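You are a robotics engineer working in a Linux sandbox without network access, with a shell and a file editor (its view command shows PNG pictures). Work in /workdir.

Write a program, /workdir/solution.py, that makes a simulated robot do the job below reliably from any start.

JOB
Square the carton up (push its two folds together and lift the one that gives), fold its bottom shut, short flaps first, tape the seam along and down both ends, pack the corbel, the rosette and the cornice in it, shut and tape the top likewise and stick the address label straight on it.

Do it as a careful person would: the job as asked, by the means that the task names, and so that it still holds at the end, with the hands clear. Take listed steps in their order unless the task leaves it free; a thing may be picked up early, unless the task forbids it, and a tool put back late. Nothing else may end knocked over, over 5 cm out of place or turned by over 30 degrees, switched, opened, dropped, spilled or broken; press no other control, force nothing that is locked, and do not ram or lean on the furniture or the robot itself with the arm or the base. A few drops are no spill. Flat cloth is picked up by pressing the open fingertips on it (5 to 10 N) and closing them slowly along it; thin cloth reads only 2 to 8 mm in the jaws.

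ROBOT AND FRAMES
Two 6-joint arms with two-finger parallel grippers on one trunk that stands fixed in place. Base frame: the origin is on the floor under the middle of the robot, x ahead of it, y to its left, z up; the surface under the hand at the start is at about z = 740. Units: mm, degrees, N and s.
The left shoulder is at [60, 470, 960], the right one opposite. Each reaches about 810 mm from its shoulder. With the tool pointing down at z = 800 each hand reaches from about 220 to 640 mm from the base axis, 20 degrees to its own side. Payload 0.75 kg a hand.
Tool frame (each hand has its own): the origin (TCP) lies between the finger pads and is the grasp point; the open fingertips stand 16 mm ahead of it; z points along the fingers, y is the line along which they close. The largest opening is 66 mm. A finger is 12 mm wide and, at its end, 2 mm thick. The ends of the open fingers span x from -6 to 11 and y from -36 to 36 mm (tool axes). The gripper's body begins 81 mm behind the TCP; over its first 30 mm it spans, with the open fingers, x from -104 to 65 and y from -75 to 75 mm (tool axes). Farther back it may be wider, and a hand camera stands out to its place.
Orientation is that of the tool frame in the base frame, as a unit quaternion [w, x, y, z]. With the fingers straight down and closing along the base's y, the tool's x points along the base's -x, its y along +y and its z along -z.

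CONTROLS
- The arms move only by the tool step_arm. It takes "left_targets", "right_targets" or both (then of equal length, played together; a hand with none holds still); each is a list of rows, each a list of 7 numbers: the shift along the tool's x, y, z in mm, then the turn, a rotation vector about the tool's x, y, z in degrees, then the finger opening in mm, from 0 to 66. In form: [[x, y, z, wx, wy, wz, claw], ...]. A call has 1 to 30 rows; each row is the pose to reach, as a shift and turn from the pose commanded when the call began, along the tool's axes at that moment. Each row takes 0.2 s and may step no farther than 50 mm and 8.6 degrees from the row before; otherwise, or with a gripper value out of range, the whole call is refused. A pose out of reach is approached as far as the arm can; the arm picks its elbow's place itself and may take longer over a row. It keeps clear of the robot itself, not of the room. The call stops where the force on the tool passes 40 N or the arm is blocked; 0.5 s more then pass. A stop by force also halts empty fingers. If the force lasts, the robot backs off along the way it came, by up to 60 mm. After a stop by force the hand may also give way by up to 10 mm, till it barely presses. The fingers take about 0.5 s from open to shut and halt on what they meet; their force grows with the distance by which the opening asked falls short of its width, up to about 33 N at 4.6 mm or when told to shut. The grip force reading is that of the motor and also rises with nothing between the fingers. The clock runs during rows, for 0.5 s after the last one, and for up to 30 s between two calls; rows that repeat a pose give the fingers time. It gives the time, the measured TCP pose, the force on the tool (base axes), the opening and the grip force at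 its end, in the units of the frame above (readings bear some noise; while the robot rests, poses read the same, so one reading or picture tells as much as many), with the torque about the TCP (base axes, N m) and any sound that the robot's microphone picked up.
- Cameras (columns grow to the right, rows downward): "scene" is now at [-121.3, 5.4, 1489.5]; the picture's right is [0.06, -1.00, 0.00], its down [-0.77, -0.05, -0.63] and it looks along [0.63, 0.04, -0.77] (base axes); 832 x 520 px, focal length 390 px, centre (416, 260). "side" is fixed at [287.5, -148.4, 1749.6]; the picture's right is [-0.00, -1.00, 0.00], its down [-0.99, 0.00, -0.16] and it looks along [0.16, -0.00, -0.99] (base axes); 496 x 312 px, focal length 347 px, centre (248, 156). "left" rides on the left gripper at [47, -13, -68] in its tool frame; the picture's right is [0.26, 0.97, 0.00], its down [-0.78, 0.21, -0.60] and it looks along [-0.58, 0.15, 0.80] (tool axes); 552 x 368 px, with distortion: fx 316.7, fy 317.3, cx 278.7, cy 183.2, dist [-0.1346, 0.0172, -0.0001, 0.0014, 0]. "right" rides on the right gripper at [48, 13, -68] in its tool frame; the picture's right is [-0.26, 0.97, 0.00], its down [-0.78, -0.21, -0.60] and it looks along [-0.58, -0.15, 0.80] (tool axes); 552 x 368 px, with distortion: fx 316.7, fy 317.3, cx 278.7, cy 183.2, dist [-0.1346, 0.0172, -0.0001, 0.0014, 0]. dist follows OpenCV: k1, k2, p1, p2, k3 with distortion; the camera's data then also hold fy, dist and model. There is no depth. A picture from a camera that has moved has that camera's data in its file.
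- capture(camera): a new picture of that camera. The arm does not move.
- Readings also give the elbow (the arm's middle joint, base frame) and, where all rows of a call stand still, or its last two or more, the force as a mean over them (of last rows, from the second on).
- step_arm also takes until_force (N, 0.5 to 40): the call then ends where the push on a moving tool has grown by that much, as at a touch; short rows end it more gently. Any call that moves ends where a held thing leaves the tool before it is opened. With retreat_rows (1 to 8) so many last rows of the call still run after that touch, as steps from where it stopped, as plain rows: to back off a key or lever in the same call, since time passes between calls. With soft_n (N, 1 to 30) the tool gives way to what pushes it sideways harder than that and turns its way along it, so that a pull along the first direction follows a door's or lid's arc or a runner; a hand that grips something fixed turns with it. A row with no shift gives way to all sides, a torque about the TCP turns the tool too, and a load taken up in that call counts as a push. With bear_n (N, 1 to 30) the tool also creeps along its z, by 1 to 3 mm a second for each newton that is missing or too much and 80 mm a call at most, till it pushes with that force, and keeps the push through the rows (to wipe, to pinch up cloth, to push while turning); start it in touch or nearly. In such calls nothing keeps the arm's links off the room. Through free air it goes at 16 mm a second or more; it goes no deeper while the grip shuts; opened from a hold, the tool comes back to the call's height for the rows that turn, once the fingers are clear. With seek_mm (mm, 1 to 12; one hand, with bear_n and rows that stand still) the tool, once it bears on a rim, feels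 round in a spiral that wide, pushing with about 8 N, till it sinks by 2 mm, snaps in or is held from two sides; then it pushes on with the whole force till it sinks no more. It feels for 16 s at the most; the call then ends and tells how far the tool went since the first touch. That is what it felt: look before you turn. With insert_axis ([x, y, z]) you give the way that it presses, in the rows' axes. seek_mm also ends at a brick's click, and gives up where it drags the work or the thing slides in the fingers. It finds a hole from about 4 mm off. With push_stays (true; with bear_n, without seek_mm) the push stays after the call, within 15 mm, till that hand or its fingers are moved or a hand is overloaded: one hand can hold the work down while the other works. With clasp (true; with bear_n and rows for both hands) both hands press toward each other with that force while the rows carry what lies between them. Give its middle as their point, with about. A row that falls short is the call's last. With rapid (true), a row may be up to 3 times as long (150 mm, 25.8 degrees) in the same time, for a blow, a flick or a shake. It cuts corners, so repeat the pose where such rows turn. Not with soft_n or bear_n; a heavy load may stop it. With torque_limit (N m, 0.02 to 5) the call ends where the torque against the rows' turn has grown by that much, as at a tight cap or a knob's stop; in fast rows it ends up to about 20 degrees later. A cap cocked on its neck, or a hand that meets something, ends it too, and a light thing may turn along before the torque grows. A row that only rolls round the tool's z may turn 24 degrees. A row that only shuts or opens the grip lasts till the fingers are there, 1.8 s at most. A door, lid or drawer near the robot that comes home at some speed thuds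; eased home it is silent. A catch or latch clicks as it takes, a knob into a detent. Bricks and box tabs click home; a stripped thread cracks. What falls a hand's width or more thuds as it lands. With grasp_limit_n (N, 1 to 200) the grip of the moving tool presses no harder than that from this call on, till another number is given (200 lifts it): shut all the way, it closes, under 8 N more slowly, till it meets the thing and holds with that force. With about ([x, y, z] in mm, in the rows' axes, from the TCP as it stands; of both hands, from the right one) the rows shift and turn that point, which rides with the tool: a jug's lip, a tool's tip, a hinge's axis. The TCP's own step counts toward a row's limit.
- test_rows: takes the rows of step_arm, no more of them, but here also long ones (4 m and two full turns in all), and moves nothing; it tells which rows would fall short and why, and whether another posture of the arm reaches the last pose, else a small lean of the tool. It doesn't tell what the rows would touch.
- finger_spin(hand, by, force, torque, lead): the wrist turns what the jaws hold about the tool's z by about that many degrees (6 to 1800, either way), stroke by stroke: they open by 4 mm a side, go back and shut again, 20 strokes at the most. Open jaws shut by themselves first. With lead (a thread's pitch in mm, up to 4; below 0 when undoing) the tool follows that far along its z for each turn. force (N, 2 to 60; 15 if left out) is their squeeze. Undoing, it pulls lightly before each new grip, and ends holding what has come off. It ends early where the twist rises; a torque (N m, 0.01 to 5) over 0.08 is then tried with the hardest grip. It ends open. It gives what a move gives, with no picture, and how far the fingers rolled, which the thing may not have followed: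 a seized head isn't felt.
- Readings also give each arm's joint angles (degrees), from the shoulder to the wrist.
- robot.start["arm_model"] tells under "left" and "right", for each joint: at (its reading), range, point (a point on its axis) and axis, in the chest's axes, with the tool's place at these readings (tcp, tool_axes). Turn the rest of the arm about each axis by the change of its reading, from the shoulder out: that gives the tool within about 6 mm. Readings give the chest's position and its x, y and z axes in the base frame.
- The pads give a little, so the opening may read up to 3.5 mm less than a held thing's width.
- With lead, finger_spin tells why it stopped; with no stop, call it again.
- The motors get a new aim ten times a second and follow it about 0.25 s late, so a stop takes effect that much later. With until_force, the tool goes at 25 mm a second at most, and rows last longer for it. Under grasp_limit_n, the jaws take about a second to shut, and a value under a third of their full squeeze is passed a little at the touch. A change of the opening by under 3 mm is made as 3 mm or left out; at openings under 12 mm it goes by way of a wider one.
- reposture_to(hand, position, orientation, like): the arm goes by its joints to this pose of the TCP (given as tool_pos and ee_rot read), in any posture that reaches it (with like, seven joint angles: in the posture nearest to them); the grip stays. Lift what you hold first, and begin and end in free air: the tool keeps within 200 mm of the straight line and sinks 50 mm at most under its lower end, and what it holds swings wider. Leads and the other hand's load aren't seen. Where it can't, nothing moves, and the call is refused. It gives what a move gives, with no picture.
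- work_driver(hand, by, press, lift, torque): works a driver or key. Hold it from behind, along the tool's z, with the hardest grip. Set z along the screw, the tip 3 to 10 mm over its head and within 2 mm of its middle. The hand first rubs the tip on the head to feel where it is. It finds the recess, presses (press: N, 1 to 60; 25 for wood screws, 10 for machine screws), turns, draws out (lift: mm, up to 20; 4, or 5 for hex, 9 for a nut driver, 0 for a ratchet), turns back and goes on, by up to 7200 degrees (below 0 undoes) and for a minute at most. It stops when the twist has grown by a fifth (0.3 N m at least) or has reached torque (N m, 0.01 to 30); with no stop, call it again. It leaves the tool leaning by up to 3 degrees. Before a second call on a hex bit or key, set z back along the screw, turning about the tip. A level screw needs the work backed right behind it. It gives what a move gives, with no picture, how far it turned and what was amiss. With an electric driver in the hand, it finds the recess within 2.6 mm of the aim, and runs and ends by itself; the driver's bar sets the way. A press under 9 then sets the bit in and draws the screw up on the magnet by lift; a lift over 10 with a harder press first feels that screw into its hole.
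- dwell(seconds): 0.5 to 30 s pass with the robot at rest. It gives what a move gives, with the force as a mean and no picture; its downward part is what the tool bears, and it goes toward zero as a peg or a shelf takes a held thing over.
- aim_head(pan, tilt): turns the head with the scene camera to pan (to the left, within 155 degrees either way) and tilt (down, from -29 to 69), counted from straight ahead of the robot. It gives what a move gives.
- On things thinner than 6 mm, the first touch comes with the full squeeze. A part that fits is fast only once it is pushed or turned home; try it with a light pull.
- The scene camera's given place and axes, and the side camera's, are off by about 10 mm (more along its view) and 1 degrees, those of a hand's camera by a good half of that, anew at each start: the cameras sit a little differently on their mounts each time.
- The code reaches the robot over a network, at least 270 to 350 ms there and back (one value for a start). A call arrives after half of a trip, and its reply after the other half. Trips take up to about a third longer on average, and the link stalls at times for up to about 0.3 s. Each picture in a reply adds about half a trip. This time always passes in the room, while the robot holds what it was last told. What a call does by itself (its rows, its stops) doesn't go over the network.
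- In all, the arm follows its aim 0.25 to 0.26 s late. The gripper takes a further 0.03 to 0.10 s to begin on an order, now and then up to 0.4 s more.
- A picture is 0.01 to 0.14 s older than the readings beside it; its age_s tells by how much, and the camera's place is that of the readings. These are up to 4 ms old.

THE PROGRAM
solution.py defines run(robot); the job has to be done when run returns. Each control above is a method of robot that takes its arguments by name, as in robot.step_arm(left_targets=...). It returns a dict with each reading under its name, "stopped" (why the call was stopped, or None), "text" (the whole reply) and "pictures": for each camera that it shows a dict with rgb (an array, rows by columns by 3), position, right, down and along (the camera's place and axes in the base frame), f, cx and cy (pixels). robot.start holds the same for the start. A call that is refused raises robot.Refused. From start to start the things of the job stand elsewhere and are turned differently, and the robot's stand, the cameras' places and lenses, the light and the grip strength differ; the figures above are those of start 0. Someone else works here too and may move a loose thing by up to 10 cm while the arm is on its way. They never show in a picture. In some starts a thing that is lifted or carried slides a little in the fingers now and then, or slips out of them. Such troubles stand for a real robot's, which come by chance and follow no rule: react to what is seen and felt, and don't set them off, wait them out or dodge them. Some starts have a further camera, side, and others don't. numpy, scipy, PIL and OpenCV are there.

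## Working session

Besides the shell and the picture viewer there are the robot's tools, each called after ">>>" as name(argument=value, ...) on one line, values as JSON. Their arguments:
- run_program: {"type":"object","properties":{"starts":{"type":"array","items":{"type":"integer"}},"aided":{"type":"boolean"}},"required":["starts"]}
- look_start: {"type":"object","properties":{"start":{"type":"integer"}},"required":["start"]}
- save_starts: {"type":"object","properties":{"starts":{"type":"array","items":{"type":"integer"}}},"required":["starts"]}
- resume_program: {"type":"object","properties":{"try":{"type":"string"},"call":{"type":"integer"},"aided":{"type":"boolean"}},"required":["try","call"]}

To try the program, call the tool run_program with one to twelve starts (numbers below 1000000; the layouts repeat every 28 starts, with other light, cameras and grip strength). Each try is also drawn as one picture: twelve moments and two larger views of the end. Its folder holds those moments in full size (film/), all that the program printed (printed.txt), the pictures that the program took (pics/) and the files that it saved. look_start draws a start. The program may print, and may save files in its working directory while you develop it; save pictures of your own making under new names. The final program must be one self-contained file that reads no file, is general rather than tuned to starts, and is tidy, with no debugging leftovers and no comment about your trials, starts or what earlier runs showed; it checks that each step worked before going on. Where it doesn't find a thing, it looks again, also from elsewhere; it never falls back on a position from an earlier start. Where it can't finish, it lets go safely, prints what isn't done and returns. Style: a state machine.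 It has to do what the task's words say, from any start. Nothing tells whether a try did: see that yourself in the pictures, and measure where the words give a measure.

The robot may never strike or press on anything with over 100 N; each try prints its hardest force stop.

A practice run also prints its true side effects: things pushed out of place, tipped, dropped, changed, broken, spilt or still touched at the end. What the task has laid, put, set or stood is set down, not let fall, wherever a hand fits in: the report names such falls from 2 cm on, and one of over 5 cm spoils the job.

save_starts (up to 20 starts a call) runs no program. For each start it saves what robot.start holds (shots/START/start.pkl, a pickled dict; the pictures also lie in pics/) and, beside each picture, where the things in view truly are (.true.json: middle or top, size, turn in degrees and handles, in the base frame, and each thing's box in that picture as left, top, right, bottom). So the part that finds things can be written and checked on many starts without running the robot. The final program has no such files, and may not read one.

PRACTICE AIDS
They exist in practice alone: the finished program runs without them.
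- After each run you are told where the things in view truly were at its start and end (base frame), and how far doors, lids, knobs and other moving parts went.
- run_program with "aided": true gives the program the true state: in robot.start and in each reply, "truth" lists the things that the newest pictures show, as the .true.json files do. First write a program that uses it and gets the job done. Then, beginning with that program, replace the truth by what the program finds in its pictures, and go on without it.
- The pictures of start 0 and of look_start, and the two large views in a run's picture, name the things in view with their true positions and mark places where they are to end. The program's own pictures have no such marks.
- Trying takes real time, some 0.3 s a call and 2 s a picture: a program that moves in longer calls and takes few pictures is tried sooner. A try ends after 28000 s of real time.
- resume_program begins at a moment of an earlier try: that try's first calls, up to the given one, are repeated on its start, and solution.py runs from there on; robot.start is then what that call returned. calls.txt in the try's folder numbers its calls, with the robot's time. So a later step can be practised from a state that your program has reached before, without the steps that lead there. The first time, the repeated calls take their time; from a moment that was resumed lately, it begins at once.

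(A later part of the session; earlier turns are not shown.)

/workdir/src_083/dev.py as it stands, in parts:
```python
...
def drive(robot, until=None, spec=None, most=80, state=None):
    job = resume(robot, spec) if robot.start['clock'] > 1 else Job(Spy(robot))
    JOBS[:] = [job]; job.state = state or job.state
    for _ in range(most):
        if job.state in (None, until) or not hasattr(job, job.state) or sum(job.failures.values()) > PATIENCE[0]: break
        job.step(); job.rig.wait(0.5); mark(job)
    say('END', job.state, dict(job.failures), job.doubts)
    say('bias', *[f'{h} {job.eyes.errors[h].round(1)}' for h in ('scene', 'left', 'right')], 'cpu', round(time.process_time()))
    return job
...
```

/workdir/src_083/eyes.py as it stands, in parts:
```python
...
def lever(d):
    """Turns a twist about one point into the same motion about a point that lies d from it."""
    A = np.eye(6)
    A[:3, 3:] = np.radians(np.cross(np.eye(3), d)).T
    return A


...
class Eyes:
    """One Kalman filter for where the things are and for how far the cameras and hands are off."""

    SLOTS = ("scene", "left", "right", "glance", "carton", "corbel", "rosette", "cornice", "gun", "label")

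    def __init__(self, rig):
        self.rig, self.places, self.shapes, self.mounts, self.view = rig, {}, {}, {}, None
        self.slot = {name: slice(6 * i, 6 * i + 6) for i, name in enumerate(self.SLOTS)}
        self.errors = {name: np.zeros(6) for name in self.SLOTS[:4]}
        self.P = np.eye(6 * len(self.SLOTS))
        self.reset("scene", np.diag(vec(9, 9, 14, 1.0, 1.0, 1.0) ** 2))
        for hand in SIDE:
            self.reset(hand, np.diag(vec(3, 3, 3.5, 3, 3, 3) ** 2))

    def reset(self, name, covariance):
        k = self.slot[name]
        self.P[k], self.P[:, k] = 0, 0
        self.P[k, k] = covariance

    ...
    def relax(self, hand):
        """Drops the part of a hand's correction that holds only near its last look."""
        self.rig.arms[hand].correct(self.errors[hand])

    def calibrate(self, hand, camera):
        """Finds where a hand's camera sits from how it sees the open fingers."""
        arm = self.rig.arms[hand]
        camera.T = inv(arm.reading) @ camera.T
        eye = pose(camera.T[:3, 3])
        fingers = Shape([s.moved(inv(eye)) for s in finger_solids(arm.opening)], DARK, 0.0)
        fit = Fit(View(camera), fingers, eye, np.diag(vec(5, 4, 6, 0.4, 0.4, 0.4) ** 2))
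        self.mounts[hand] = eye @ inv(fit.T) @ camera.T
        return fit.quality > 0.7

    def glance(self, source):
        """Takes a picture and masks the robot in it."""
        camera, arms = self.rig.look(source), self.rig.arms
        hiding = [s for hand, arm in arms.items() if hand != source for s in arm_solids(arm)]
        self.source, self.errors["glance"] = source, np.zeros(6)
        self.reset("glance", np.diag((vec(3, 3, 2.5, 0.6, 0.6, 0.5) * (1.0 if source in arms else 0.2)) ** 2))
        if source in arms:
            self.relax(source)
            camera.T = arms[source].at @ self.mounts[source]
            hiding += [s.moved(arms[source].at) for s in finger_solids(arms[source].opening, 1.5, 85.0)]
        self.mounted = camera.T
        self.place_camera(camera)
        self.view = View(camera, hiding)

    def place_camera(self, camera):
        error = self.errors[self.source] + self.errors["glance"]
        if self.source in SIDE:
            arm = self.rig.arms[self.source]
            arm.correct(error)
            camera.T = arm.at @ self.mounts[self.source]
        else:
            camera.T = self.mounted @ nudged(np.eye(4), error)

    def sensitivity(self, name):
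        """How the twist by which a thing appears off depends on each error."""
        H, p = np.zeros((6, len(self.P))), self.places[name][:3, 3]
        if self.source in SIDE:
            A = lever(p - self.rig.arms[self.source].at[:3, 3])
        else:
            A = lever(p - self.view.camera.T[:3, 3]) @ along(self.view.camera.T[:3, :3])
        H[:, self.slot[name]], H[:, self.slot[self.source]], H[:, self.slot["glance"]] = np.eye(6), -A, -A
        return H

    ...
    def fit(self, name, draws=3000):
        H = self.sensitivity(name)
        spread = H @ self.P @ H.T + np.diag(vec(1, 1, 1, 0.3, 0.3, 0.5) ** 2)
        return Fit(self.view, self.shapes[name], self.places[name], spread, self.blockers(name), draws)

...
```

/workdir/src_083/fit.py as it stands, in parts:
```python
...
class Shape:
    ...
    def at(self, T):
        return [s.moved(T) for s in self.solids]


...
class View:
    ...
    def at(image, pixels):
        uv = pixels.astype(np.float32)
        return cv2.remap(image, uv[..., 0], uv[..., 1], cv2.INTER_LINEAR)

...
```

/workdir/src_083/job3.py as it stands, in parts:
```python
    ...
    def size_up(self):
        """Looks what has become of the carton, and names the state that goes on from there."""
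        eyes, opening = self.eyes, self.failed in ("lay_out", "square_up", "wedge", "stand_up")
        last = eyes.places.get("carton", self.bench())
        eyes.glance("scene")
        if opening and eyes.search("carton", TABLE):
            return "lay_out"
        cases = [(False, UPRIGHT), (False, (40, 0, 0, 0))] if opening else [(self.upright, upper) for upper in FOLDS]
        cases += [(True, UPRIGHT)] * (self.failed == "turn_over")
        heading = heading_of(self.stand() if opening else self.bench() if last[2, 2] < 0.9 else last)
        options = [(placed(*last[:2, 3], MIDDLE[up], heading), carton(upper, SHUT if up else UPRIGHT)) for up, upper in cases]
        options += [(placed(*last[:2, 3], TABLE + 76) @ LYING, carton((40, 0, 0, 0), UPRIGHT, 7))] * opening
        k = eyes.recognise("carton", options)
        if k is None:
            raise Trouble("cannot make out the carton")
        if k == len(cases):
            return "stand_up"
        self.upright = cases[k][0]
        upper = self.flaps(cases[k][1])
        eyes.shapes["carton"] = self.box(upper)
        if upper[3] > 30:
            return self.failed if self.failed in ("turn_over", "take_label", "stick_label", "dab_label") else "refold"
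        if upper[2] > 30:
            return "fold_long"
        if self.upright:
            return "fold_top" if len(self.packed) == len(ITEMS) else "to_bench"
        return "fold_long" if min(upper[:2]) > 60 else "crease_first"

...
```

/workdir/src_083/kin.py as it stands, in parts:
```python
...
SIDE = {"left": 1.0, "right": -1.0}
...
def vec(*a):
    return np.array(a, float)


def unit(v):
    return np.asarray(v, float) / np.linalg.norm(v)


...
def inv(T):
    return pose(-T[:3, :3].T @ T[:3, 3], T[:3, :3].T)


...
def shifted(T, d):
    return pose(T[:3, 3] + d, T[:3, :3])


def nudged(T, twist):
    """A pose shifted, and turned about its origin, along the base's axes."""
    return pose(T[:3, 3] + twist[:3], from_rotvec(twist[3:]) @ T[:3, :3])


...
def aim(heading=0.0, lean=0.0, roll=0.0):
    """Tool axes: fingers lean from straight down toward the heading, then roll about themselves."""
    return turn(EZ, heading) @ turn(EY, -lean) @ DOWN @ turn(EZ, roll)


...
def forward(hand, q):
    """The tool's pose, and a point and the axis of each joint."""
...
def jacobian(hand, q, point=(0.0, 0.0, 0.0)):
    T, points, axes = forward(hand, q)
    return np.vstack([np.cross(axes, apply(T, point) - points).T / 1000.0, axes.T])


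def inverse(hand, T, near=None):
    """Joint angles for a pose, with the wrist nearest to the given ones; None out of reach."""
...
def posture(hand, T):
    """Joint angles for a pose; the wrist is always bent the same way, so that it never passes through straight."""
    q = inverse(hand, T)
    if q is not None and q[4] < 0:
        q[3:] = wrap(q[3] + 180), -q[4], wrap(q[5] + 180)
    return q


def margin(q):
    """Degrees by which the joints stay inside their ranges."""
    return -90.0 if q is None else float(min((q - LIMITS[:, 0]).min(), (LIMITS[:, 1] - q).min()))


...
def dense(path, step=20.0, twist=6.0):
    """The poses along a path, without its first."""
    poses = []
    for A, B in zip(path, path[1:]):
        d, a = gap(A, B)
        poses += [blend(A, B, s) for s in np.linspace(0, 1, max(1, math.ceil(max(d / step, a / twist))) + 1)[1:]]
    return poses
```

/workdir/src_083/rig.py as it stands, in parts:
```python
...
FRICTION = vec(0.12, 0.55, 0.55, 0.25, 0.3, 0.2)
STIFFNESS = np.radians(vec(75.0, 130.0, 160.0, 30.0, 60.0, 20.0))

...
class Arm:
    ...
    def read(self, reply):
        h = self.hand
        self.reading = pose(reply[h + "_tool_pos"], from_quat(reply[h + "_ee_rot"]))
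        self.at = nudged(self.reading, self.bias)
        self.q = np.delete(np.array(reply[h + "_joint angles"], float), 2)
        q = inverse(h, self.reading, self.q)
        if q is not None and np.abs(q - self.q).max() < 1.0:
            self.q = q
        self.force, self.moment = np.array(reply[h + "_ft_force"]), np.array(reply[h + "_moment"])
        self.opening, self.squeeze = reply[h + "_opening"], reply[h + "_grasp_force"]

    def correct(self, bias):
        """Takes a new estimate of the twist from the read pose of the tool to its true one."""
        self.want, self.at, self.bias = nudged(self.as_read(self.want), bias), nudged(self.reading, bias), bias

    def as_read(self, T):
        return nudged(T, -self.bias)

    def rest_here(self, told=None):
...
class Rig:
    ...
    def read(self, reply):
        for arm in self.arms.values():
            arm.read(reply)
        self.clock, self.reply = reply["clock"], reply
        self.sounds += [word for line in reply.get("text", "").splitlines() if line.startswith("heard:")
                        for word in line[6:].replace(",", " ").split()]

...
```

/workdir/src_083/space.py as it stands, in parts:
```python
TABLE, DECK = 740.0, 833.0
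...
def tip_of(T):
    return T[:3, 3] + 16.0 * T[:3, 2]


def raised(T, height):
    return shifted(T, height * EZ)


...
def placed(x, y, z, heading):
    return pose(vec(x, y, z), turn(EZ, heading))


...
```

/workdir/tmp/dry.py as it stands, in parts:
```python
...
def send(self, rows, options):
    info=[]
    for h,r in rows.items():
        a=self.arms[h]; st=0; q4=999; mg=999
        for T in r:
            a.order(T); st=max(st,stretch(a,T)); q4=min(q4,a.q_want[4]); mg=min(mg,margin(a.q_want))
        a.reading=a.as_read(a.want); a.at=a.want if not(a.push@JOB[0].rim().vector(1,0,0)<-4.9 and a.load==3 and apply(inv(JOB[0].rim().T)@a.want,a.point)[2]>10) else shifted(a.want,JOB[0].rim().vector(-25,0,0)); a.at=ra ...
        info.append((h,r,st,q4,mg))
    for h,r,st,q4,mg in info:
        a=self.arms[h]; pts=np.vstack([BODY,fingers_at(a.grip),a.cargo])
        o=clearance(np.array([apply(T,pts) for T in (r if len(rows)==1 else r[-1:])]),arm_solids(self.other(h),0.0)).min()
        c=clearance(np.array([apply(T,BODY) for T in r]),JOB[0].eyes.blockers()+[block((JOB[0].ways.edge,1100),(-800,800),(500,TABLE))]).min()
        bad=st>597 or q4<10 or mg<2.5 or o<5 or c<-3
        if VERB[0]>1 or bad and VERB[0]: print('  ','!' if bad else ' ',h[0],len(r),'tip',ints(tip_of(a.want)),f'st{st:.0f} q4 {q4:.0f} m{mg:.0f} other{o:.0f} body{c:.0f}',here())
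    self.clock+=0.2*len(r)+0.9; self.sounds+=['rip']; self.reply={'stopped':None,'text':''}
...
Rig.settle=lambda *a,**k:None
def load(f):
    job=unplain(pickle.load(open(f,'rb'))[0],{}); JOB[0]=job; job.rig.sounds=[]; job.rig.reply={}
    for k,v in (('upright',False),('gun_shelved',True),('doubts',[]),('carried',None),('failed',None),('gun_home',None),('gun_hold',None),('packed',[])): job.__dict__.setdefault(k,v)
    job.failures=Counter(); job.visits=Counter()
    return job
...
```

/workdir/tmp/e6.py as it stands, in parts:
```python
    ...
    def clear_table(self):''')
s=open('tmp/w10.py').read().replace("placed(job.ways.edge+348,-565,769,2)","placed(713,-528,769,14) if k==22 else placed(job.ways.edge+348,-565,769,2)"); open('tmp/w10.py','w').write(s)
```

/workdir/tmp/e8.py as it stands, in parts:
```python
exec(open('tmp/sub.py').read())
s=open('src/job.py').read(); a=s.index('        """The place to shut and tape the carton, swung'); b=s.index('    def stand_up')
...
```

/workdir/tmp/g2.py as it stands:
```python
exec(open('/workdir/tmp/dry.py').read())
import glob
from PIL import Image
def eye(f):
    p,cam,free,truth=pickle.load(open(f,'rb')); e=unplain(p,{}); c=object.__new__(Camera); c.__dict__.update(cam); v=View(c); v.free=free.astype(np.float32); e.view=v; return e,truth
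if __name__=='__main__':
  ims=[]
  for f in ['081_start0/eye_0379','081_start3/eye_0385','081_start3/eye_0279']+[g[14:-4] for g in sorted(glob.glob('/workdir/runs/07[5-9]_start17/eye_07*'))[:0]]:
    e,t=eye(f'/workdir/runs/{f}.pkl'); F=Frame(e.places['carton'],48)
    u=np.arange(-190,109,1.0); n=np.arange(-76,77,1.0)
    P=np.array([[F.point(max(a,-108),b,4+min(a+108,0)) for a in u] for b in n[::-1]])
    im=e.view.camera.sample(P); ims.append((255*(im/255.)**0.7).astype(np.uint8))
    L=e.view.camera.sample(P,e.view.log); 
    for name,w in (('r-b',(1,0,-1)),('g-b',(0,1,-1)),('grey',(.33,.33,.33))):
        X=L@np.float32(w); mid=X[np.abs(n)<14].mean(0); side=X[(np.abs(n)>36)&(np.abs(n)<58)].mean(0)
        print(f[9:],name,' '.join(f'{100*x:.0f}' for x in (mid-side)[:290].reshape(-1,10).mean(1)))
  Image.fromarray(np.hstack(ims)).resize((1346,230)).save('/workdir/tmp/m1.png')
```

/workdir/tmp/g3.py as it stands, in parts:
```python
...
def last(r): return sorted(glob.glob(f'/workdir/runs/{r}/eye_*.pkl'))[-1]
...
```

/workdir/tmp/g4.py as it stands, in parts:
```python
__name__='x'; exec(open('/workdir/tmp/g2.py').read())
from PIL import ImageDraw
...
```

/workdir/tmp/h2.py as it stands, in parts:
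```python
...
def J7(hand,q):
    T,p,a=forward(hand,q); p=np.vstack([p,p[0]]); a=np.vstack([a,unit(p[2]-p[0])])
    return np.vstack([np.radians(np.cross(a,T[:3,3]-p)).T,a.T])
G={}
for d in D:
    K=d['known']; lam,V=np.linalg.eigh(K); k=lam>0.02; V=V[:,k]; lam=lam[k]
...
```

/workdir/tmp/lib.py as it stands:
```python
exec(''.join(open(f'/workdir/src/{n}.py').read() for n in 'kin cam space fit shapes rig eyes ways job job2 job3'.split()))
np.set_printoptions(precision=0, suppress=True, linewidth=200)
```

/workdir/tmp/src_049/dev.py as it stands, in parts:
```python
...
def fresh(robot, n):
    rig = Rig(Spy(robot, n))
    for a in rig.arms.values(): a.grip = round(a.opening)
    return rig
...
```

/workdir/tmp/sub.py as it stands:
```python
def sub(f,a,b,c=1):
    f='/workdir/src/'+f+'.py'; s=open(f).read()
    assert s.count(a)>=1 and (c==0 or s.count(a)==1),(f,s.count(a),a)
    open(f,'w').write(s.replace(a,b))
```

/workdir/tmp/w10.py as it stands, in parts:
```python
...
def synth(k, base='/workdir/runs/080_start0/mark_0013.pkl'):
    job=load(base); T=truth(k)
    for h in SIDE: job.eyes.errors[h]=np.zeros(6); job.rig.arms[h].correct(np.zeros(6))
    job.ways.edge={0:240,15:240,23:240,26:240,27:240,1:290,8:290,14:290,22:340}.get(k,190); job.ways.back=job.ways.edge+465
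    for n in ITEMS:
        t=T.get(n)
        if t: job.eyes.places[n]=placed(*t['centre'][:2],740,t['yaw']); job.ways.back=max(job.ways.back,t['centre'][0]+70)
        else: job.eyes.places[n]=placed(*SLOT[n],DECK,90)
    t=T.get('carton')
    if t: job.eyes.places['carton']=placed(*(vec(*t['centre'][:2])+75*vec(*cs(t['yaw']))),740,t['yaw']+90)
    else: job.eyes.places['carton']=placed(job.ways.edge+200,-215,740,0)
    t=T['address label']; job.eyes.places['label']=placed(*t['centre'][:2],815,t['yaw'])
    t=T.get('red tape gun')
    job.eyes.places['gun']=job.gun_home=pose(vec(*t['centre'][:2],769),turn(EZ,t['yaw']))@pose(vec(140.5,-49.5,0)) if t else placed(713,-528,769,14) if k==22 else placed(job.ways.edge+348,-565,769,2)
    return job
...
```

```bash
cd /workdir; cat > tmp/h4.py <<'E'
__name__='x'; exec(open('/workdir/tmp/h2.py').read())
def design(g,names):
    s=SIDE[g['key'][1]]; M={'bp':np.diag([1,s,1]),'tp':np.diag([1,s,1]),'br':np.diag([s,1,s]),'tr':np.diag([s,1,s])}
    return np.hstack([g['Phi'][k]@M[k] if k in M else g['Phi'][k] for k in names])
def em(names,blocks=None,wp=0.7,wr=0.55,it=150):
    X=[design(g,names) for g in groups]; n=X[0].shape[1]; mu=np.zeros(n); S=np.eye(n)*2
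    N=[g['R']+wp**2*g['C']['wp']+wr**2*g['C']['wr'] for g in groups]; Ni=[np.linalg.inv(a) for a in N]
    K=[x.T@a@x for x,a in zip(X,Ni)]; b=[x.T@a@g['y'] for x,a,g in zip(X,Ni,groups)]
    mask=block_diag(*[np.ones((k,k)) for k in blocks]) if blocks else 1
    for _ in range(it):
        Si=np.linalg.inv(S); P=[np.linalg.inv(Si+k) for k in K]; m=np.array([p@(c+Si@mu) for p,c in zip(P,b)])
        mu=m.mean(0); S=((m-mu).T@(m-mu)/len(m)+np.mean(P,0))*mask
    L=0
    for x,a,g in zip(X,N,groups):
        C=a+x@S@x.T; r=g['y']-x@mu; L+=0.5*r@np.linalg.solve(C,r)+0.5*np.linalg.slogdet(C)[1]
    print(f'{L:.0f}',names,'\n  mu',mu,'\n  sd',np.sqrt(np.diag(S))); return mu,S,m
j=[f'j{k}' for k in range(6)]
if len(sys.argv)<2:
  mu,S,m=em(j+['tp','tr'],[6,3,3]); sd=np.sqrt(np.diag(S)); print((S/np.outer(sd,sd))[:6,:6])
  em(j+['tp','tr','bp'],[6,3,3,3])
  em(j+['tp','tr','bp','br'],[6,3,3,3,3])
  em(j+['tp','tr','g1','g2','g3','g4'],[6,3,3,1,1,1,1])
  em(j+['j6','tp','tr'],[7,3,3])
  em(j+['tp','tr']+[f'p{k}' for k in range(6)],[6,3,3]+[1]*6)
  em(j+['tp','tr','s0','s1','s2','s3','s4','s5'],[6,3,3]+[2]*6)
E
cd tmp; sed -i '1i import sys' h4.py; OMP_NUM_THREADS=1 timeout 550 python3 h4.py; sed -n '/^def inverse/,$p' ../src/kin.py
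```

```text
6403 ['j0', 'j1', 'j2', 'j3', 'j4', 'j5', 'tp', 'tr'] 
  mu [ 0.07  0.06  0.25  0.05 -0.71 -0.38  2.   -0.54 -5.65  0.03  0.16 -0.36] 
  sd [0.73 0.42 0.61 2.35 1.12 1.38 1.36 1.11 1.18 0.18 0.5  1.56]
[[ 1.    0.57 -0.4  -0.95  0.08  0.24]
 [ 0.57  1.   -0.92 -0.7   0.74  0.14]
 [-0.4  -0.92  1.    0.55 -0.85 -0.25]
 [-0.95 -0.7   0.55  1.   -0.34 -0.29]
 [ 0.08  0.74 -0.85 -0.34  1.    0.17]
 [ 0.24  0.14 -0.25 -0.29  0.17  1.  ]]
6297 ['j0', 'j1', 'j2', 'j3', 'j4', 'j5', 'tp', 'tr', 'bp'] 
  mu [ 0.13  0.04 -0.06  0.03 -0.44  0.21  1.16 -0.5  -6.62  0.02  0.23  0.17 -0.29  1.48 -2.95] 
  sd [0.71 0.33 0.47 2.34 1.04 1.58 0.87 0.45 0.9  0.19 0.42 1.29 2.09 1.89 0.82]
6221 ['j0', 'j1', 'j2', 'j3', 'j4', 'j5', 'tp', 'tr', 'bp', 'br'] 
  mu [ 0.19  0.04 -0.09 -0.2  -0.52 -0.03  1.37 -0.45 -6.19 -0.05  0.31  0.4  -0.5   1.67 -2.53 -0.3   0.49  0.55] 
  sd [0.69 0.35 0.49 2.25 1.02 1.25 0.83 0.48 0.94 0.07 0.3  1.26 2.01 2.07 0.74 0.62 0.76 1.16]
6322 ['j0', 'j1', 'j2', 'j3', 'j4', 'j5', 'tp', 'tr', 'g1', 'g2', 'g3', 'g4'] 
  mu [ 0.07  1.03 -0.15  0.08 -0.5  -0.59  1.63 -0.53 -6.9   0.02 -0.15 -0.58 -0.26  0.04  0.95  0.56] 
  sd [0.73 0.42 0.62 2.35 1.11 1.47 1.04 1.16 1.15 0.17 0.52 1.49 0.01 0.05 0.35 0.55]
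6392 ['j0', 'j1', 'j2', 'j3', 'j4', 'j5', 'j6', 'tp', 'tr'] 
  mu [ 0.06  0.06  0.24  0.02 -0.69 -0.31 -0.05  1.92 -0.57 -5.56  0.03  0.16 -0.29] 
  sd [0.75 0.42 0.62 2.34 1.11 1.75 0.09 1.26 1.01 1.2  0.18 0.5  1.08]
6357 ['j0', 'j1', 'j2', 'j3', 'j4', 'j5', 'tp', 'tr', 'p0', 'p1', 'p2', 'p3', 'p4', 'p5'] 
  mu [ 0.06  0.15  0.19  0.06 -0.7  -0.5   1.98 -0.52 -6.    0.03  0.14 -0.45 -0.   -0.04  0.02  0.11  0.    0.17] 
  sd [0.74 0.46 0.61 2.36 1.14 1.43 1.35 1.08 1.1  0.17 0.48 1.59 0.05 0.08 0.01 0.03 0.08 0.33]
6285 ['j0', 'j1', 'j2', 'j3', 'j4', 'j5', 'tp', 'tr', 's0', 's1', 's2', 's3', 's4', 's5'] 
  mu [ 0.05  0.08  0.05 -0.02 -0.49 -0.7   1.97 -0.24 -6.31  0.02 -0.01 -0.62 -0.13  0.18  0.38 -0.22  0.03 -0.08  0.01 -0.27 -0.09  0.04  0.25  0.2 ] 
  sd [0.71 0.44 0.61 2.32 1.09 1.52 1.18 0.92 0.8  0.16 0.47 1.38 0.2  0.16 0.21 0.12 0.13 0.11 0.07 0.2  0.14 0.09 0.32 0.1 ]
def inverse(hand, T, near=None):
    """Joint angles for a pose, with the wrist nearest to the given ones; None out of reach."""
    s = SIDE[hand]
    w = T[:3, 3] - T[:3, 2] * HAND - shoulder(hand)
    r, d = math.hypot(w[0], w[1]), np.linalg.norm(w)
    if not 30.0 < d < UPPER + FORE - 0.5:
        return None
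    q0 = -s * math.degrees(math.atan2(w[1], w[0]))
    q1 = math.degrees(math.atan2(r, w[2]) - math.acos((UPPER ** 2 + d * d - FORE ** 2) / (2 * UPPER * d)) - CRANK)
    q2 = math.degrees(math.acos((d * d - UPPER ** 2 - FORE ** 2) / (2 * UPPER * FORE)) + CRANK)
    M = (turn(EZ, -s * q0) @ turn(EY, q1 + q2 - 90.0)).T @ T[:3, :3] @ turn(EY, -90.0)
    b = math.degrees(math.acos(np.clip(M[0, 0], -1, 1)))
    a, c = math.degrees(math.atan2(M[1, 0], -M[2, 0])), math.degrees(math.atan2(M[0, 1], M[0, 2]))
    options = [vec(q0, q1, q2, -s * a, b, -s * c), vec(q0, q1, q2, wrap(-s * a + 180), -b, wrap(-s * c + 180))]
    if near is None:
        return min(options, key=lambda q: abs(q[3]) + 0.5 * abs(q[5]))
    for q in options:
        q[[3, 5]] = near[[3, 5]] + wrap(q[[3, 5]] - near[[3, 5]])
    return min(options, key=lambda q: np.abs(q - near).sum())


def posture(hand, T):
    """Joint angles for a pose; the wrist is always bent the same way, so that it never passes through straight."""
    q = inverse(hand, T)
    if q is not None and q[4] < 0:
        q[3:] = wrap(q[3] + 180), -q[4], wrap(q[5] + 180)
    return q


def margin(q):
    """Degrees by which the joints stay inside their ranges."""
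    return -90.0 if q is None else float(min((q - LIMITS[:, 0]).min(), (LIMITS[:, 1] - q).min()))


def follow(hand, path, q):
    """The least margin from the joints' limits and from a straight wrist along a path, and the angles on it."""
    least, angles = 180.0, [q]
    for T in path:
        q = inverse(hand, T, q)
        if q is None or np.abs(q - angles[-1]).max() > 60 or q[4] * angles[-1][4] < 0:
            return -90.0, angles
        least = min(least, margin(q), abs(q[4]) - 10.0)
        angles.append(q)
    return least, angles


def dense(path, step=20.0, twist=6.0):
    """The poses along a path, without its first."""
    poses = []
    for A, B in zip(path, path[1:]):
        d, a = gap(A, B)
        poses += [blend(A, B, s) for s in np.linspace(0, 1, max(1, math.ceil(max(d / step, a / twist))) + 1)[1:]]
    return poses
```

```bash
cd /workdir; cat > tmp/o.py <<'E'
import glob,re,numpy as np
R={}
for f in glob.glob('/workdir/runs/08[013]_*/log.txt'):
    st=None; prev=''
    for l in open(f):
        if l.startswith('=='): st=l.split()[-1]
        m=re.match(r'\s+touch \d+ (\w+) True at-T \((.*?)\) tip \((.*?)\) bias \((.*?)\)',l)
        if m and 'STOP' not in prev:
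            tip=list(map(int,m[3].split())); b=list(map(int,m[4].split())); R.setdefault((st,m[1],tip[2]//30),[]).append((tip[2],tip[2]-b[2]))
        prev=l
for k,v in R.items():
    v=np.array(v)
    if len(v)>4: print(k,len(v),v.mean(0).round(1),v.std(0).round(1))
E
python3 tmp/o.py; cat > tmp/o.py <<'E'
import sys; sys.argv.append('x')
exec(open('/workdir/tmp/h4.py').read())
for g in groups:
    def col(fn): return np.concatenate([x['B']@fn(x['d']) for x in g['g']])[:,None]
    def rng(d):
        cam=(d['reading']@d['mount'])[:3,3]; p=np.linalg.solve(np.radians(np.eye(1)),np.eye(1)); A=d['A'][:3,3:]; v=np.degrees(vec(A[1,2],A[2,0],A[0,1])); v=v*np.sign(v@d['reading'][:3,2]); return d['reading'][:3,3]+v-cam
    g['Phi']['scale']=col(lambda d:np.r_[rng(d)/100,0,0,0])
    for nm in ('carton','gun','label','corbel','rosette','cornice'):
        g['Phi']['v'+nm]=col(lambda d:np.r_[unit(rng(d)),0,0,0]*(d['name']==nm and not d['flat']))
    g['Phi']['vflat']=col(lambda d:np.r_[unit(rng(d)),0,0,0]*d['flat'])
b=j+['tp','tr','bp','br']
em(b+['scale'],[6,3,3,3,3,1])
em(b+['v'+n for n in ('carton','flat','gun','label','corbel','rosette','cornice')],[6,3,3,3,3]+[1]*7)
em(b+['sr','g3','g4'],[6,3,3,3,3,3,1,1])
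E
cd tmp; OMP_NUM_THREADS=1 python3 o.py
```

```text
('lay_out', 'left', 25) 17 [752.5 749.4] [2.4 3.2]
('square_up', 'left', 24) 25 [744.6 742.2] [1.7 4.2]
('square_up', 'right', 24) 25 [745.3 746.7] [1.2 2.8]
('stand_up', 'right', 30) 12 [908.1 907.1] [5. 5.]
('fold_bottom', 'left', 30) 9 [919.9 917.7] [1.9 2.2]
('tape_bottom', 'left', 30) 6 [924.3 921.8] [3.5 2.7]
('to_bench', 'right', 27) 5 [828.2 827.4] [1.6 0.5]
('pack', 'right', 25) 9 [776.3 774.7] [2.4 2.4]
('pack', 'right', 26) 6 [784.3 782.2] [5.1 6.4]
('lay_out', 'right', 25) 5 [755.2 753.2] [1.  0.4]
('crease_first', 'right', 30) 5 [906.  905.2] [5.9 6.5]
('crease_second', 'right', 30) 5 [904.2 903. ] [4.3 4.2]
6172 ['j0', 'j1', 'j2', 'j3', 'j4', 'j5', 'tp', 'tr', 'bp', 'br', 'scale'] 
  mu [ 0.13  0.08 -0.08 -0.15 -0.56 -0.09  1.69 -0.45 -5.71 -0.05  0.29  0.36 -1.02  1.5  -1.6  -0.29  0.47  0.47  0.06] 
  sd [0.68 0.3  0.47 2.27 1.01 1.06 1.23 0.56 1.14 0.08 0.31 1.39 1.91 2.53 0.78 0.6  0.77 1.14 0.67]
4586 ['j0', 'j1', 'j2', 'j3', 'j4', 'j5', 'tp', 'tr', 'bp', 'br', 'vcarton', 'vflat', 'vgun', 'vlabel', 'vcorbel', 'vrosette', 'vcornice'] 
  mu [ 0.07  0.02 -0.06 -0.08 -0.5  -0.04  1.61 -0.35 -3.96 -0.07  0.17  0.29 -1.06  0.59 -1.76 -0.13  0.4   0.25  0.   -2.    0.81 53.59 -2.18 -1.17  0.  ] 
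  sd [  0.71   0.31   0.44   2.24   1.03   0.68   0.7    0.59   1.07   0.1    0.28   1.64   1.89   2.16   0.39   0.52   0.64   0.9    1.41   1.22   1.12 103.21   2.83   0.34   1.41]
6179 ['j0', 'j1', 'j2', 'j3', 'j4', 'j5', 'tp', 'tr', 'bp', 'br', 'sr', 'g3', 'g4'] 
  mu [ 0.15  0.26 -0.13 -0.08 -0.48 -0.12  1.2  -0.56 -5.44 -0.03  0.14  0.3  -0.35  1.79 -1.19 -0.21  0.39  0.48  0.2  -0.06  0.    1.06  0.42] 
  sd [0.74 0.45 0.49 2.32 1.01 1.18 0.58 0.41 0.51 0.08 0.31 1.23 2.2  2.29 1.34 0.34 0.56 1.07 0.3  0.15 0.02 0.21 0.1 ]
```

```bash
cd /workdir; sed -i "s/^for d in D:/for d in [d for d in D if d['name']!='label']:/" tmp/h2.py; cat > tmp/o.py <<'E'
import sys; sys.argv.append('x')
exec(open('/workdir/tmp/h4.py').read())
def em2(names,blocks,free,wp,wr,it=300):
    X=[design(g,names) for g in groups]; n=X[0].shape[1]; mu=np.zeros(n); S=np.eye(n)*2
    N=[g['R']+wp**2*g['C']['wp']+wr**2*g['C']['wr'] for g in groups]; Ni=[np.linalg.inv(a) for a in N]
    K=[x.T@a@x for x,a in zip(X,Ni)]; b=[x.T@a@g['y'] for x,a,g in zip(X,Ni,groups)]
    mask=block_diag(*[np.ones((k,k)) for k in blocks]); fr=np.zeros(n); fr[free]=1
    for _ in range(it):
        Si=np.linalg.inv(S); P=[np.linalg.inv(Si+k) for k in K]; m=np.array([p@(c+Si@mu) for p,c in zip(P,b)])
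        mu=m.mean(0)*fr; S=((m-mu).T@(m-mu)/len(m)+np.mean(P,0))*mask
    L=0
    for x,a,g in zip(X,N,groups):
        C=a+x@S@x.T; r=g['y']-x@mu; L+=0.5*r@np.linalg.solve(C,r)+0.5*np.linalg.slogdet(C)[1]
    print(f'{L:.0f}',wp,wr,names[6:],'\n  mu',mu,'\n  sd',np.sqrt(np.diag(S))); return mu,S,m,X
for wp,wr in ((0.7,0.55),(0.7,0.3),(1.5,0.3)): mu,S,m,X=em2(j+['tp','bp','br'],[6]+[1]*9,[4,6,7,8],wp,wr)
em2(j+['tp','bp','br','g3','g4','g2','g1'],[6]+[1]*13,[4,6,7,8,15,16,17,18],0.7,0.3)
em2(j+['tp','bp','sr'],[6]+[1]*9,[4,6,7,8],0.7,0.3)
em2(j+['tp','bp','br','p5','p3','p4'],[6]+[1]*12,[4,6,7,8,15,16,17],0.7,0.3)
mu,S,m,X=em2(j+['tp','bp','br'],[6]+[1]*9,[4,6,7,8],0.7,0.35)
w,V=np.linalg.eigh(S[:6,:6]); print((V*np.sqrt(w)).T)
for lean in (0,):
  for p in ((400,200,800),(400,50,760),(450,150,800)):
    q=posture('left',tip(p,aim(0,lean))); Jp=J7('left',q)[:3,:6]; print(p,np.sqrt(np.diag(Jp@S[:6,:6]@Jp.T)))
E
cd tmp; OMP_NUM_THREADS=1 python3 o.py; grep -n "as_read\|\.bias\|forward(\|jacobian(" ../src/*.py | grep -v "^../src/kin" | cut -c8-170
```

```text
3457 0.7 0.55 ['tp', 'bp', 'br'] 
  mu [-0.   -0.    0.   -0.   -0.56 -0.    2.47 -0.68 -4.37 -0.    0.   -0.    0.    0.   -0.  ] 
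  sd [0.68 0.32 0.48 2.24 1.07 1.84 0.58 0.09 0.78 2.36 1.81 0.85 0.5  0.55 0.51]
3417 0.7 0.3 ['tp', 'bp', 'br'] 
  mu [-0.   -0.    0.    0.   -0.53 -0.    2.45 -0.79 -4.33 -0.    0.   -0.    0.    0.   -0.  ] 
  sd [0.67 0.33 0.49 2.22 1.07 1.79 0.44 0.1  0.85 2.43 1.89 0.81 0.52 0.56 0.6 ]
3486 1.5 0.3 ['tp', 'bp', 'br'] 
  mu [-0.   -0.    0.    0.   -0.46 -0.    2.56 -0.82 -4.32 -0.    0.   -0.   -0.    0.   -0.  ] 
  sd [0.69 0.37 0.51 2.24 1.1  1.8  0.17 0.12 0.55 2.13 1.68 0.72 0.54 0.51 0.57]
3379 0.7 0.3 ['tp', 'bp', 'br', 'g3', 'g4', 'g2', 'g1'] 
  mu [ 0.    0.   -0.    0.   -0.47 -0.    1.68 -0.8  -4.38 -0.    0.   -0.   -0.    0.   -0.    1.05  0.47  0.13 -0.04] 
  sd [0.67 0.39 0.42 2.22 1.07 1.79 0.35 0.12 0.77 2.29 1.94 0.28 0.54 0.52 0.64 0.24 0.06 0.14 0.01]
3388 0.7 0.3 ['tp', 'bp', 'sr'] 
  mu [-0.    0.    0.    0.   -0.45 -0.    2.14 -0.91 -5.36 -0.    0.   -0.    0.    0.   -0.  ] 
  sd [0.71 0.48 0.48 2.31 1.07 1.93 0.1  0.14 1.09 2.47 2.37 1.23 0.37 0.31 0.01]
3415 0.7 0.3 ['tp', 'bp', 'br', 'p5', 'p3', 'p4'] 
  mu [-0.   -0.    0.    0.   -0.51 -0.    2.46 -0.77 -4.32 -0.    0.   -0.    0.    0.   -0.    0.    0.01  0.04] 
  sd [0.68 0.33 0.49 2.22 1.07 1.79 0.44 0.11 0.84 2.43 1.88 0.81 0.52 0.57 0.6  0.07 0.01 0.01]
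3417 0.7 0.35 ['tp', 'bp', 'br'] 
  mu [-0.   -0.    0.    0.   -0.53 -0.    2.46 -0.76 -4.33 -0.    0.   -0.    0.    0.   -0.  ] 
  sd [0.68 0.33 0.49 2.23 1.07 1.8  0.47 0.1  0.83 2.41 1.87 0.83 0.52 0.56 0.59]
[[ 0.01  0.    0.    0.    0.    0.  ]
 [-0.03  0.06  0.02 -0.01 -0.01  0.  ]
 [ 0.05  0.14 -0.34  0.04 -0.11 -0.01]
 [ 0.13 -0.13  0.26 -0.21 -0.95  0.02]
 [-0.1  -0.03 -0.02  0.26 -0.04  1.76]
 [-0.65 -0.26  0.24  2.2  -0.48 -0.38]]
(400, 200, 800) [1.96 2.75 1.27]
(400, 50, 760) [1.27 3.13 1.62]
(450, 150, 800) [1.81 2.84 1.49]
dev.py:145:    say('  touch', self.robot.n, hand, r, 'at-T', ints(arm.at[:3, 3] - T[:3, 3]), 'tip', ints(tip_of(arm.at)), 'bias', ints(arm.bias), 'F', ints(arm.for
job.py:39:    return raised(T, max(0.0, DECK + 8 - tip_of(arm.as_read(T))[2])) if T[0, 3] < 190 else T
job2.py:174:            read = [self.right.as_read(T) for T in [raised(path[0], 110)] + path + [raised(path[-1], 40)]]
job3.py:144:            if follow(arm.hand, map(arm.as_read, path), arm.q_want)[0] > 0:
rig.py:22:        self.bias, self.cargo = np.zeros(6), np.zeros((0, 3))
rig.py:29:        self.at = nudged(self.reading, self.bias)
rig.py:39:        self.want, self.at, self.bias = nudged(self.as_read(self.want), bias), nudged(self.reading, bias), bias
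rig.py:41:    def as_read(self, T):
rig.py:42:        return nudged(T, -self.bias)
rig.py:51:        lever = -jacobian(self.hand, q)[2]
rig.py:56:        return self.push @ jacobian(self.hand, q, self.point)[:3] / STIFFNESS - (self.terms(q) * self.give).sum(1)
rig.py:66:            q = inverse(self.hand, self.as_read(T), q)
rig.py:72:        q = inverse(self.hand, self.as_read(T), self.q_want)
rig.py:78:        return forward(self.hand, q + self.lead(q) + self.nudge)[0]
rig.py:186:                arm.rest_here(forward(h, arm.q + arm.lead(arm.q))[0])
shapes.py:54:    joints = forward(arm.hand, arm.q)[1]
ways.py:6:    return [nudged(forward(arm.hand, start + (end - start) * s)[0], arm.bias) for s in np.linspace(0, 1, n + 1)[1:]]
ways.py:25:    T = arm.as_read(T)
ways.py:33:    q = posture(arm.hand, arm.as_read(T))
ways.py:79:            (m0, rise), (m1, fall) = (follow(hand, map(arm.as_read, p), q) for p, q in ((up, arm.q_want), (down, end)))
ways.py:82:                    least, angles = follow(hand, map(arm.as_read, path), rise[-1])
ways.py:91:        opening, solids, end = max(arm.opening, grip or 0), self.obstacles(hand), posture(hand, arm.as_read(T))
```

```bash
cd /workdir; cat > tmp/e9.py <<'E'
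exec(open('tmp/sub.py').read())
sub('rig','''STIFFNESS = np''','''FLEX = vec(0.0, 0.0, 0.6, 5.2, 2.4, 0.0)
STIFFNESS = np''')
sub('rig','''        self.bias, self.cargo = np.zeros(6), np.zeros((0, 3))
''','''        self.offsets, self.bias, self.cargo = np.zeros(6), np.zeros(6), np.zeros((0, 3))
''')
sub('rig','''        self.at = nudged(self.reading, self.bias)
        self.q = np''','''        self.q = np''')
sub('rig','''            self.q = q
        self.force''','''            self.q = q
        self.at = self.pose_at(self.q) @ inv(forward(h, self.q)[0]) @ self.reading
        self.force''')
sub('rig','''    def correct(self, bias):
        """Takes a new estimate of the twist from the read pose of the tool to its true one."""
        self.want, self.at, self.bias = nudged(self.as_read(self.want), bias), nudged(self.reading, bias), bias

    def as_read(self, T):
        return nudged(T, -self.bias)
''','''    def correct(self, offsets, bias):
        """Takes a new estimate of how far the joints are off their readings, and the tool beyond that."""
        before = self.pose_at(self.q), self.pose_at(self.q_want)
        self.offsets, self.bias = offsets, bias
        self.at = self.pose_at(self.q) @ inv(before[0]) @ self.at
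        self.want = self.pose_at(self.q_want) @ inv(before[1]) @ self.want

    def slack(self, q):
        """By how much the joints' true angles differ from their readings."""
        return self.offsets - FLEX * jacobian(self.hand, q)[2]

    def pose_at(self, q):
        """The true pose of the tool when the joints read q."""
        return nudged(forward(self.hand, q + self.slack(q))[0], self.bias)

    def joints(self, T, near=None):
        """What the joints read when the tool truly is at T; None out of reach."""
        T = nudged(T, -self.bias)
        q = posture(self.hand, T) if near is None else inverse(self.hand, T, near)
        return None if q is None else q - self.slack(q - self.offsets)

    def follow(self, path, q):
        """The least margin from the joints' limits and from a straight wrist along a path, and the angles on it."""
        least, angles = 180.0, [q]
        for T in path:
            q = None if q is None else self.joints(T, q)
            if q is None or np.abs(q - angles[-1]).max() > 60 or q[4] * angles[-1][4] < 0:
                return -90.0, angles
            least = min(least, margin(q), abs(q[4]) - 10.0)
            angles.append(q)
        return least, angles
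''')
sub('rig','q = inverse(self.hand, self.as_read(T), q)','q = self.joints(T, q)')
sub('rig','q = inverse(self.hand, self.as_read(T), self.q_want)','q = self.joints(T, self.q_want)')
s=open('src/kin.py').read(); a=s.index('def follow('); b=s.index('def dense('); open('src/kin.py','w').write(s[:a]+s[b:])
sub('job','''    return raised(T, max(0.0, DECK + 8 - tip_of(arm.as_read(T))[2])) if T[0, 3] < 190 else T''','''    q = arm.joints(T)
    return T if q is None or T[0, 3] > 190 else raised(T, max(0.0, DECK + 8 - tip_of(forward(arm.hand, q)[0])[2]))''')
sub('job2','''            read = [self.right.as_read(T) for T in [raised(path[0], 110)] + path + [raised(path[-1], 40)]]
            if follow("right", read, posture("right", read[0]))[0] > 4:''','''            if self.right.follow(path + [raised(path[-1], 40)], self.right.joints(raised(path[0], 110)))[0] > 4:''')
sub('job3','follow(arm.hand, map(arm.as_read, path), arm.q_want)','arm.follow(path, arm.q_want)')
sub('ways','nudged(forward(arm.hand, start + (end - start) * s)[0], arm.bias)','arm.pose_at(start + (end - start) * s)')
sub('ways','T = arm.as_read(T)','T = nudged(T, -arm.bias)')
sub('ways','q = posture(arm.hand, arm.as_read(T))','q = arm.joints(T)')
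sub('ways','(follow(hand, map(arm.as_read, p), q) for p, q in ((up, arm.q_want), (down, end)))','arm.follow(up, arm.q_want), arm.follow(down, end)')
sub('ways','follow(hand, map(arm.as_read, path), rise[-1])','arm.follow(path, rise[-1])')
sub('ways','posture(hand, arm.as_read(T))','arm.joints(T)')
sub('eyes','''    SLOTS = ("scene", "left", "right", "glance", "carton", "corbel", "rosette", "cornice", "gun", "label")
''','''    ERRORS = ("scene", "left", "right", "left joints", "right joints", "glance")
    SLOTS = ERRORS + ("carton", "corbel", "rosette", "cornice", "gun", "label")
    # The ways in which an arm's joints are commonly off together, in degrees.
    OFFSETS = np.array([[-0.65, -0.26, 0.24, 2.2, -0.48, 0], [0.13, -0.13, 0.26, -0.21, -0.95, 0], [0, 0.14, -0.34, 0, -0.11, 0],
                        [0, 0, 0, 0, 0, 1.8]])
''')
sub('eyes','for name in self.SLOTS[:4]}','for name in self.ERRORS}')
sub('eyes','''            self.reset(hand, np.diag(vec(3, 3, 3.5, 3, 3, 3) ** 2))
''','''            self.reset(hand, np.diag(vec(2.4, 2.2, 1.2, 0.6, 0.6, 0.6) ** 2))
            self.reset(hand + " joints", 1.3 * self.OFFSETS.T @ self.OFFSETS + 0.01 * np.eye(6))
''')
sub('eyes','''        self.rig.arms[hand].correct(self.errors[hand])''','''        self.rig.arms[hand].correct(self.errors[hand + " joints"], self.errors[hand])''')
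sub('eyes','''self.mounts[hand] = eye @ inv(fit.T) @ camera.T''','''self.mounts[hand] = shifted(eye @ inv(fit.T) @ camera.T, vec(1.7, -0.8 * SIDE[hand], -4.4))''')
sub('eyes','''np.diag((vec(3, 3, 2.5, 0.6, 0.6, 0.5) * (1.0 if source in arms else 0.2)) ** 2))''','''np.diag((vec(1.4, 1.4, 1.3, 0.35, 0.35, 0.35) * (1.0 if source in arms else 0.4)) ** 2))''')
sub('eyes','''            arm.correct(error)
''','''            arm.correct(self.errors[self.source + " joints"], error)
''')
sub('eyes','''            A = lever(p - self.rig.arms[self.source].at[:3, 3])
''','''            arm = self.rig.arms[self.source]
            A, per_degree = lever(p - arm.at[:3, 3]), np.repeat((math.radians(1000), 1.0), 3)[:, None]
            H[:, self.slot[self.source + " joints"]] = -A @ (per_degree * jacobian(arm.hand, arm.q))
''')
sub('job3','''placed(*last[:2, 3], TABLE + 76) @''','''placed(*last[:2, 3], TABLE + 76, 0) @''')
sub('dev',"""for h in ('scene', 'left', 'right')], 'cpu'""","""for h in ('scene', 'left joints', 'right joints')], 'cpu'""")
s=open('tmp/dry.py').read()
s=s.replace("a.reading=a.as_read(a.want);","a.reading=forward(h,a.q_want)[0];").replace("    job.failures=Counter();","    fresh(job.eyes); job.failures=Counter();")
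s=s.replace("def load(f):","""def fresh(e):
    if 'left joints' in e.errors: return
    n=Eyes(e.rig); k=slice(0,6); n.P[k,k]=e.P[k,k]; n.errors['scene']=e.errors['scene']; e.P,e.slot,e.errors=n.P,n.slot,n.errors
    for a in e.rig.arms.values(): a.offsets=np.zeros(6)
def load(f):""")
open('tmp/dry.py','w').write(s)
s=open('tmp/w10.py').read().replace("job.rig.arms[h].correct(np.zeros(6))","job.rig.arms[h].correct(np.zeros(6),np.zeros(6))"); open('tmp/w10.py','w').write(s)
s=open('tmp/g2.py').read().replace("e.view=v; return","e.view=v; fresh(e); return"); open('tmp/g2.py','w').write(s)
E
python3 tmp/e9.py; cd tmp; time V=1 timeout 500 python3 w10.py done 3 | cut -c1-150
cd ..; for k in 3 12; do d=runs/083_start$k; echo "### $k"; a=$(grep -n "== .* crease_first" $d/log.txt | head -1 | cut -d: -f1); tail -n +$((a-4)) $d/log.txt | grep -v "^  end\|recover" | cut -c1-150 | head -15; done;  grep -E "crease" runs/083_start3/trace.txt | grep -v "^==\|transit\|sight\|back_off" | cut -c1-150 | sed 's/crease/c/g'| tail -13
```

```text
### 3    ! r 22 tip (420 -563 973) st568 q4 108 m2 other367 body181 tape:1922 put_gun_back:1929
   ! r 22 tip (529 -465 1055) st554 q4 71 m2 other220 body228 tape:1887
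19s
### 3
== 167 t346 stand_up
  170 r carton NO q0.42 n60 at(436 -56 817) h-93 tw(0 -11 0 0 1 -1) err(1 -2 -3) 1 c(434 -47 743) y-94.0 t1 L=84 b[44 0 -2 0] t[0? -0? 0? 0] 
  touch 180 right True at-T (-1 -2 16) tip (450 -63 919) bias (-2 -2 1 -2 -2 3) F (-13 -13 -4)
  181 s carton ok q0.60 n122 at(385 -96 864) h-66 tw(8 -12 2 1 0 -2) err(-1 -1 -2) -0 c(312 -117 864) y-66.0 t88 L=82 b[43 0 -4 -0] t[0 -0 0? 1] 
== 182 t376 crease_first
   STOP 191 ['stopped in row 1 (left hand): the held thing left the tool; the commanded pose is now the measu'] crease_first:1679 crease:1669
  touch 200 right True at-T (5 3 -1) tip (318 -118 915) bias (-2 -2 1 -2 -2 3) F (-3 -5 4)
  201 s carton ok q0.69 n75 at(381 -69 864) h-64 tw(3 18 -1 0 0 1) err(-3 -2 -1) -1 c(454 -35 865) y117.0 t90 L=87 b[105 0 4 -1] t[0 -0 1? -0] 
== 202 t423 crease_second
  touch 219 right True at-T (2 1 -5) tip (339 -197 912) bias (-2 -2 1 -2 -2 3) F (1 0 7)
  220 s carton ok q0.62 n127 at(377 -130 864) h-42 tw(-1 -6 0 0 0 -1) err(-5 -3 0) -2 c(434 -70 864) y140.0 t90 L=87 b[104 1 4 -1] t[0 -0 1? -2] 
== 221 t457 fold_long
  225 l carton NO q0.23 n15 at(377 -130 864) h-42 tw(5 0 0 0 0 1) err(-4 -3 0) -2 c(433 -71 864) y140.0 t90 L=87 b[104 1 4 -1] t[0 -0 1? -1] 
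   STOP 231 ['stopped in row 4 (left hand): the force on the tool passed its limit at 40 N (the readings are '] fold_long:1742 fold_long_flaps:1733 fo
TROUBLE 234 fold_long Trouble('a move was stopped (stopped in row 4 (left hand): the force on the tool passed its limit at 40 N (the readings are from
### 12
== 254 t540 stand_up
  257 r carton NO q0.45 n55 at(422 -73 817) h-90 tw(2 2 -2 0 1 0) err(3 5 -3) -0 c(418 -70 743) y-90.0 t1 L=84 b[42 0 -2 0] t[0? 0? 1? 0] 
  touch 266 right True at-T (4 0 4) tip (454 -61 907) bias (1 2 2 -1 0 1) F (0 -2 3)
  267 s carton ok q0.71 n127 at(385 -91 864) h-65 tw(8 -7 1 0 0 0) err(1 6 -1) 1 c(311 -119 865) y-66.0 t90 L=83 b[42 0 -3 0] t[0 0 1? 0] 
== 268 t569 crease_first
   STOP 278 ['stopped in row 2 (left hand): the held thing left the tool; the commanded pose is now the measu'] crease_first:1679 crease:1669
  touch 285 right True at-T (3 1 2) tip (316 -113 911) bias (1 2 2 -1 0 1) F (1 0 7)
  286 s carton ok q0.66 n64 at(384 -74 864) h-68 tw(8 13 0 0 0 -3) err(1 3 -6) -3 c(454 -47 870) y115.0 t90 L=87 b[104 0 6 0] t[0 0 1? -1] 
== 287 t614 crease_second
  touch 306 right True at-T (-2 3 -8) tip (331 -191 905) bias (1 2 2 -1 0 1) F (-1 0 7)
  307 s carton ok q0.65 n105 at(371 -126 864) h-40 tw(-8 -1 -1 0 0 1) err(-1 2 0) -2 c(422 -69 864) y142.0 t90 L=87 b[104 1 6 1] t[0 0 1? -2] 
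== 308 t646 fold_long
  310 l carton NO q0.20 n13 at(371 -126 864) h-40 tw(-1 2 -1 1 0 1) err(-1 2 0) -2 c(422 -70 864) y142.0 t90 L=87 b[104 1 6 1] t[0 0 1? -2] 
   STOP 319 ['stopped in row 4 (left hand): the force on the tool passed its limit at 40 N (the readings are '] fold_long:1742 fold_long_flaps:1733 fo
TROUBLE 322 fold_long Trouble('a move was stopped (stopped in row 4 (left hand): the force on the tool passed its limit at 40 N (the readings are from
207 c_second:1685 c:1666  l w(-109 15 22) e(-5 26 8) P(2 0 -2) F(-24 3 10) o63 r w(17 -83 3) e(16 11 -2) P(-1 0 0) F(10 -2 2) o4  
208 c_second:1685 c:1666  l w(-93 15 -10) e(-4 40 21) P(0 0 -2) F(-22 6 23) o62 r w(17 -83 3) e(24 14 -2) P(-1 0 0) F(10 0 6) o5  
209 c_second:1685 c:1668  l w(-96 15 -35) e(-5 37 5) P(0 0 -2) F(-11 7 16) o63 r w(17 -83 3) e(24 14 -2) P(0 0 0) F(8 2 8) o6  
210 c_second:1685 c:1669 op16.2 l w(-96 15 -35) e(-3 36 6) P(0 0 -2) F(-12 6 13) o16  
211 c_second:1685 let_go:1674 op61.8 l w(-96 15 -35) e(-5 36 5) P(0 0 0) F(-13 6 16) o62  
212 c_second:1685 let_go:1675  l w(-180 15 70) e(-3 1 1) P(0 0 0) F(9 1 0) o66  
213 c_second:1686 swing_carton:1647  r w(97 -96 16) e(-2 7 0) P(0 0 0) F(-3 10 -2) o3  
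214 c_second:1686 swing_carton:1647 settled r w(97 -96 16) e(1 0 1) P(0 0 0) F(-3 7 -3) o3  
215 c_second:1686 swing_carton:1648  r w(97 -96 5) e(0 1 -1) P(0 0 -2) F(0 1 3) o3  
216 c_second:1686 swing_carton:1648  r w(97 -96 2) e(0 2 -1) P(0 0 -2) F(1 0 4) o3  
217 c_second:1686 swing_carton:1648  r w(97 -96 -1) e(0 2 1) P(0 0 -2) F(0 2 11) o3  
218 c_second:1686 swing_carton:1648  r w(97 -96 -4) e(-1 4 5) P(0 0 -2) F(-1 2 15) o3  
219 c_second:1686 swing_carton:1648  r w(97 -96 0) e(-1 3 0) P(0 0 -2) F(1 1 7) o3  
real	0m20.465s
user	0m20.351s
sys	0m0.112s
```

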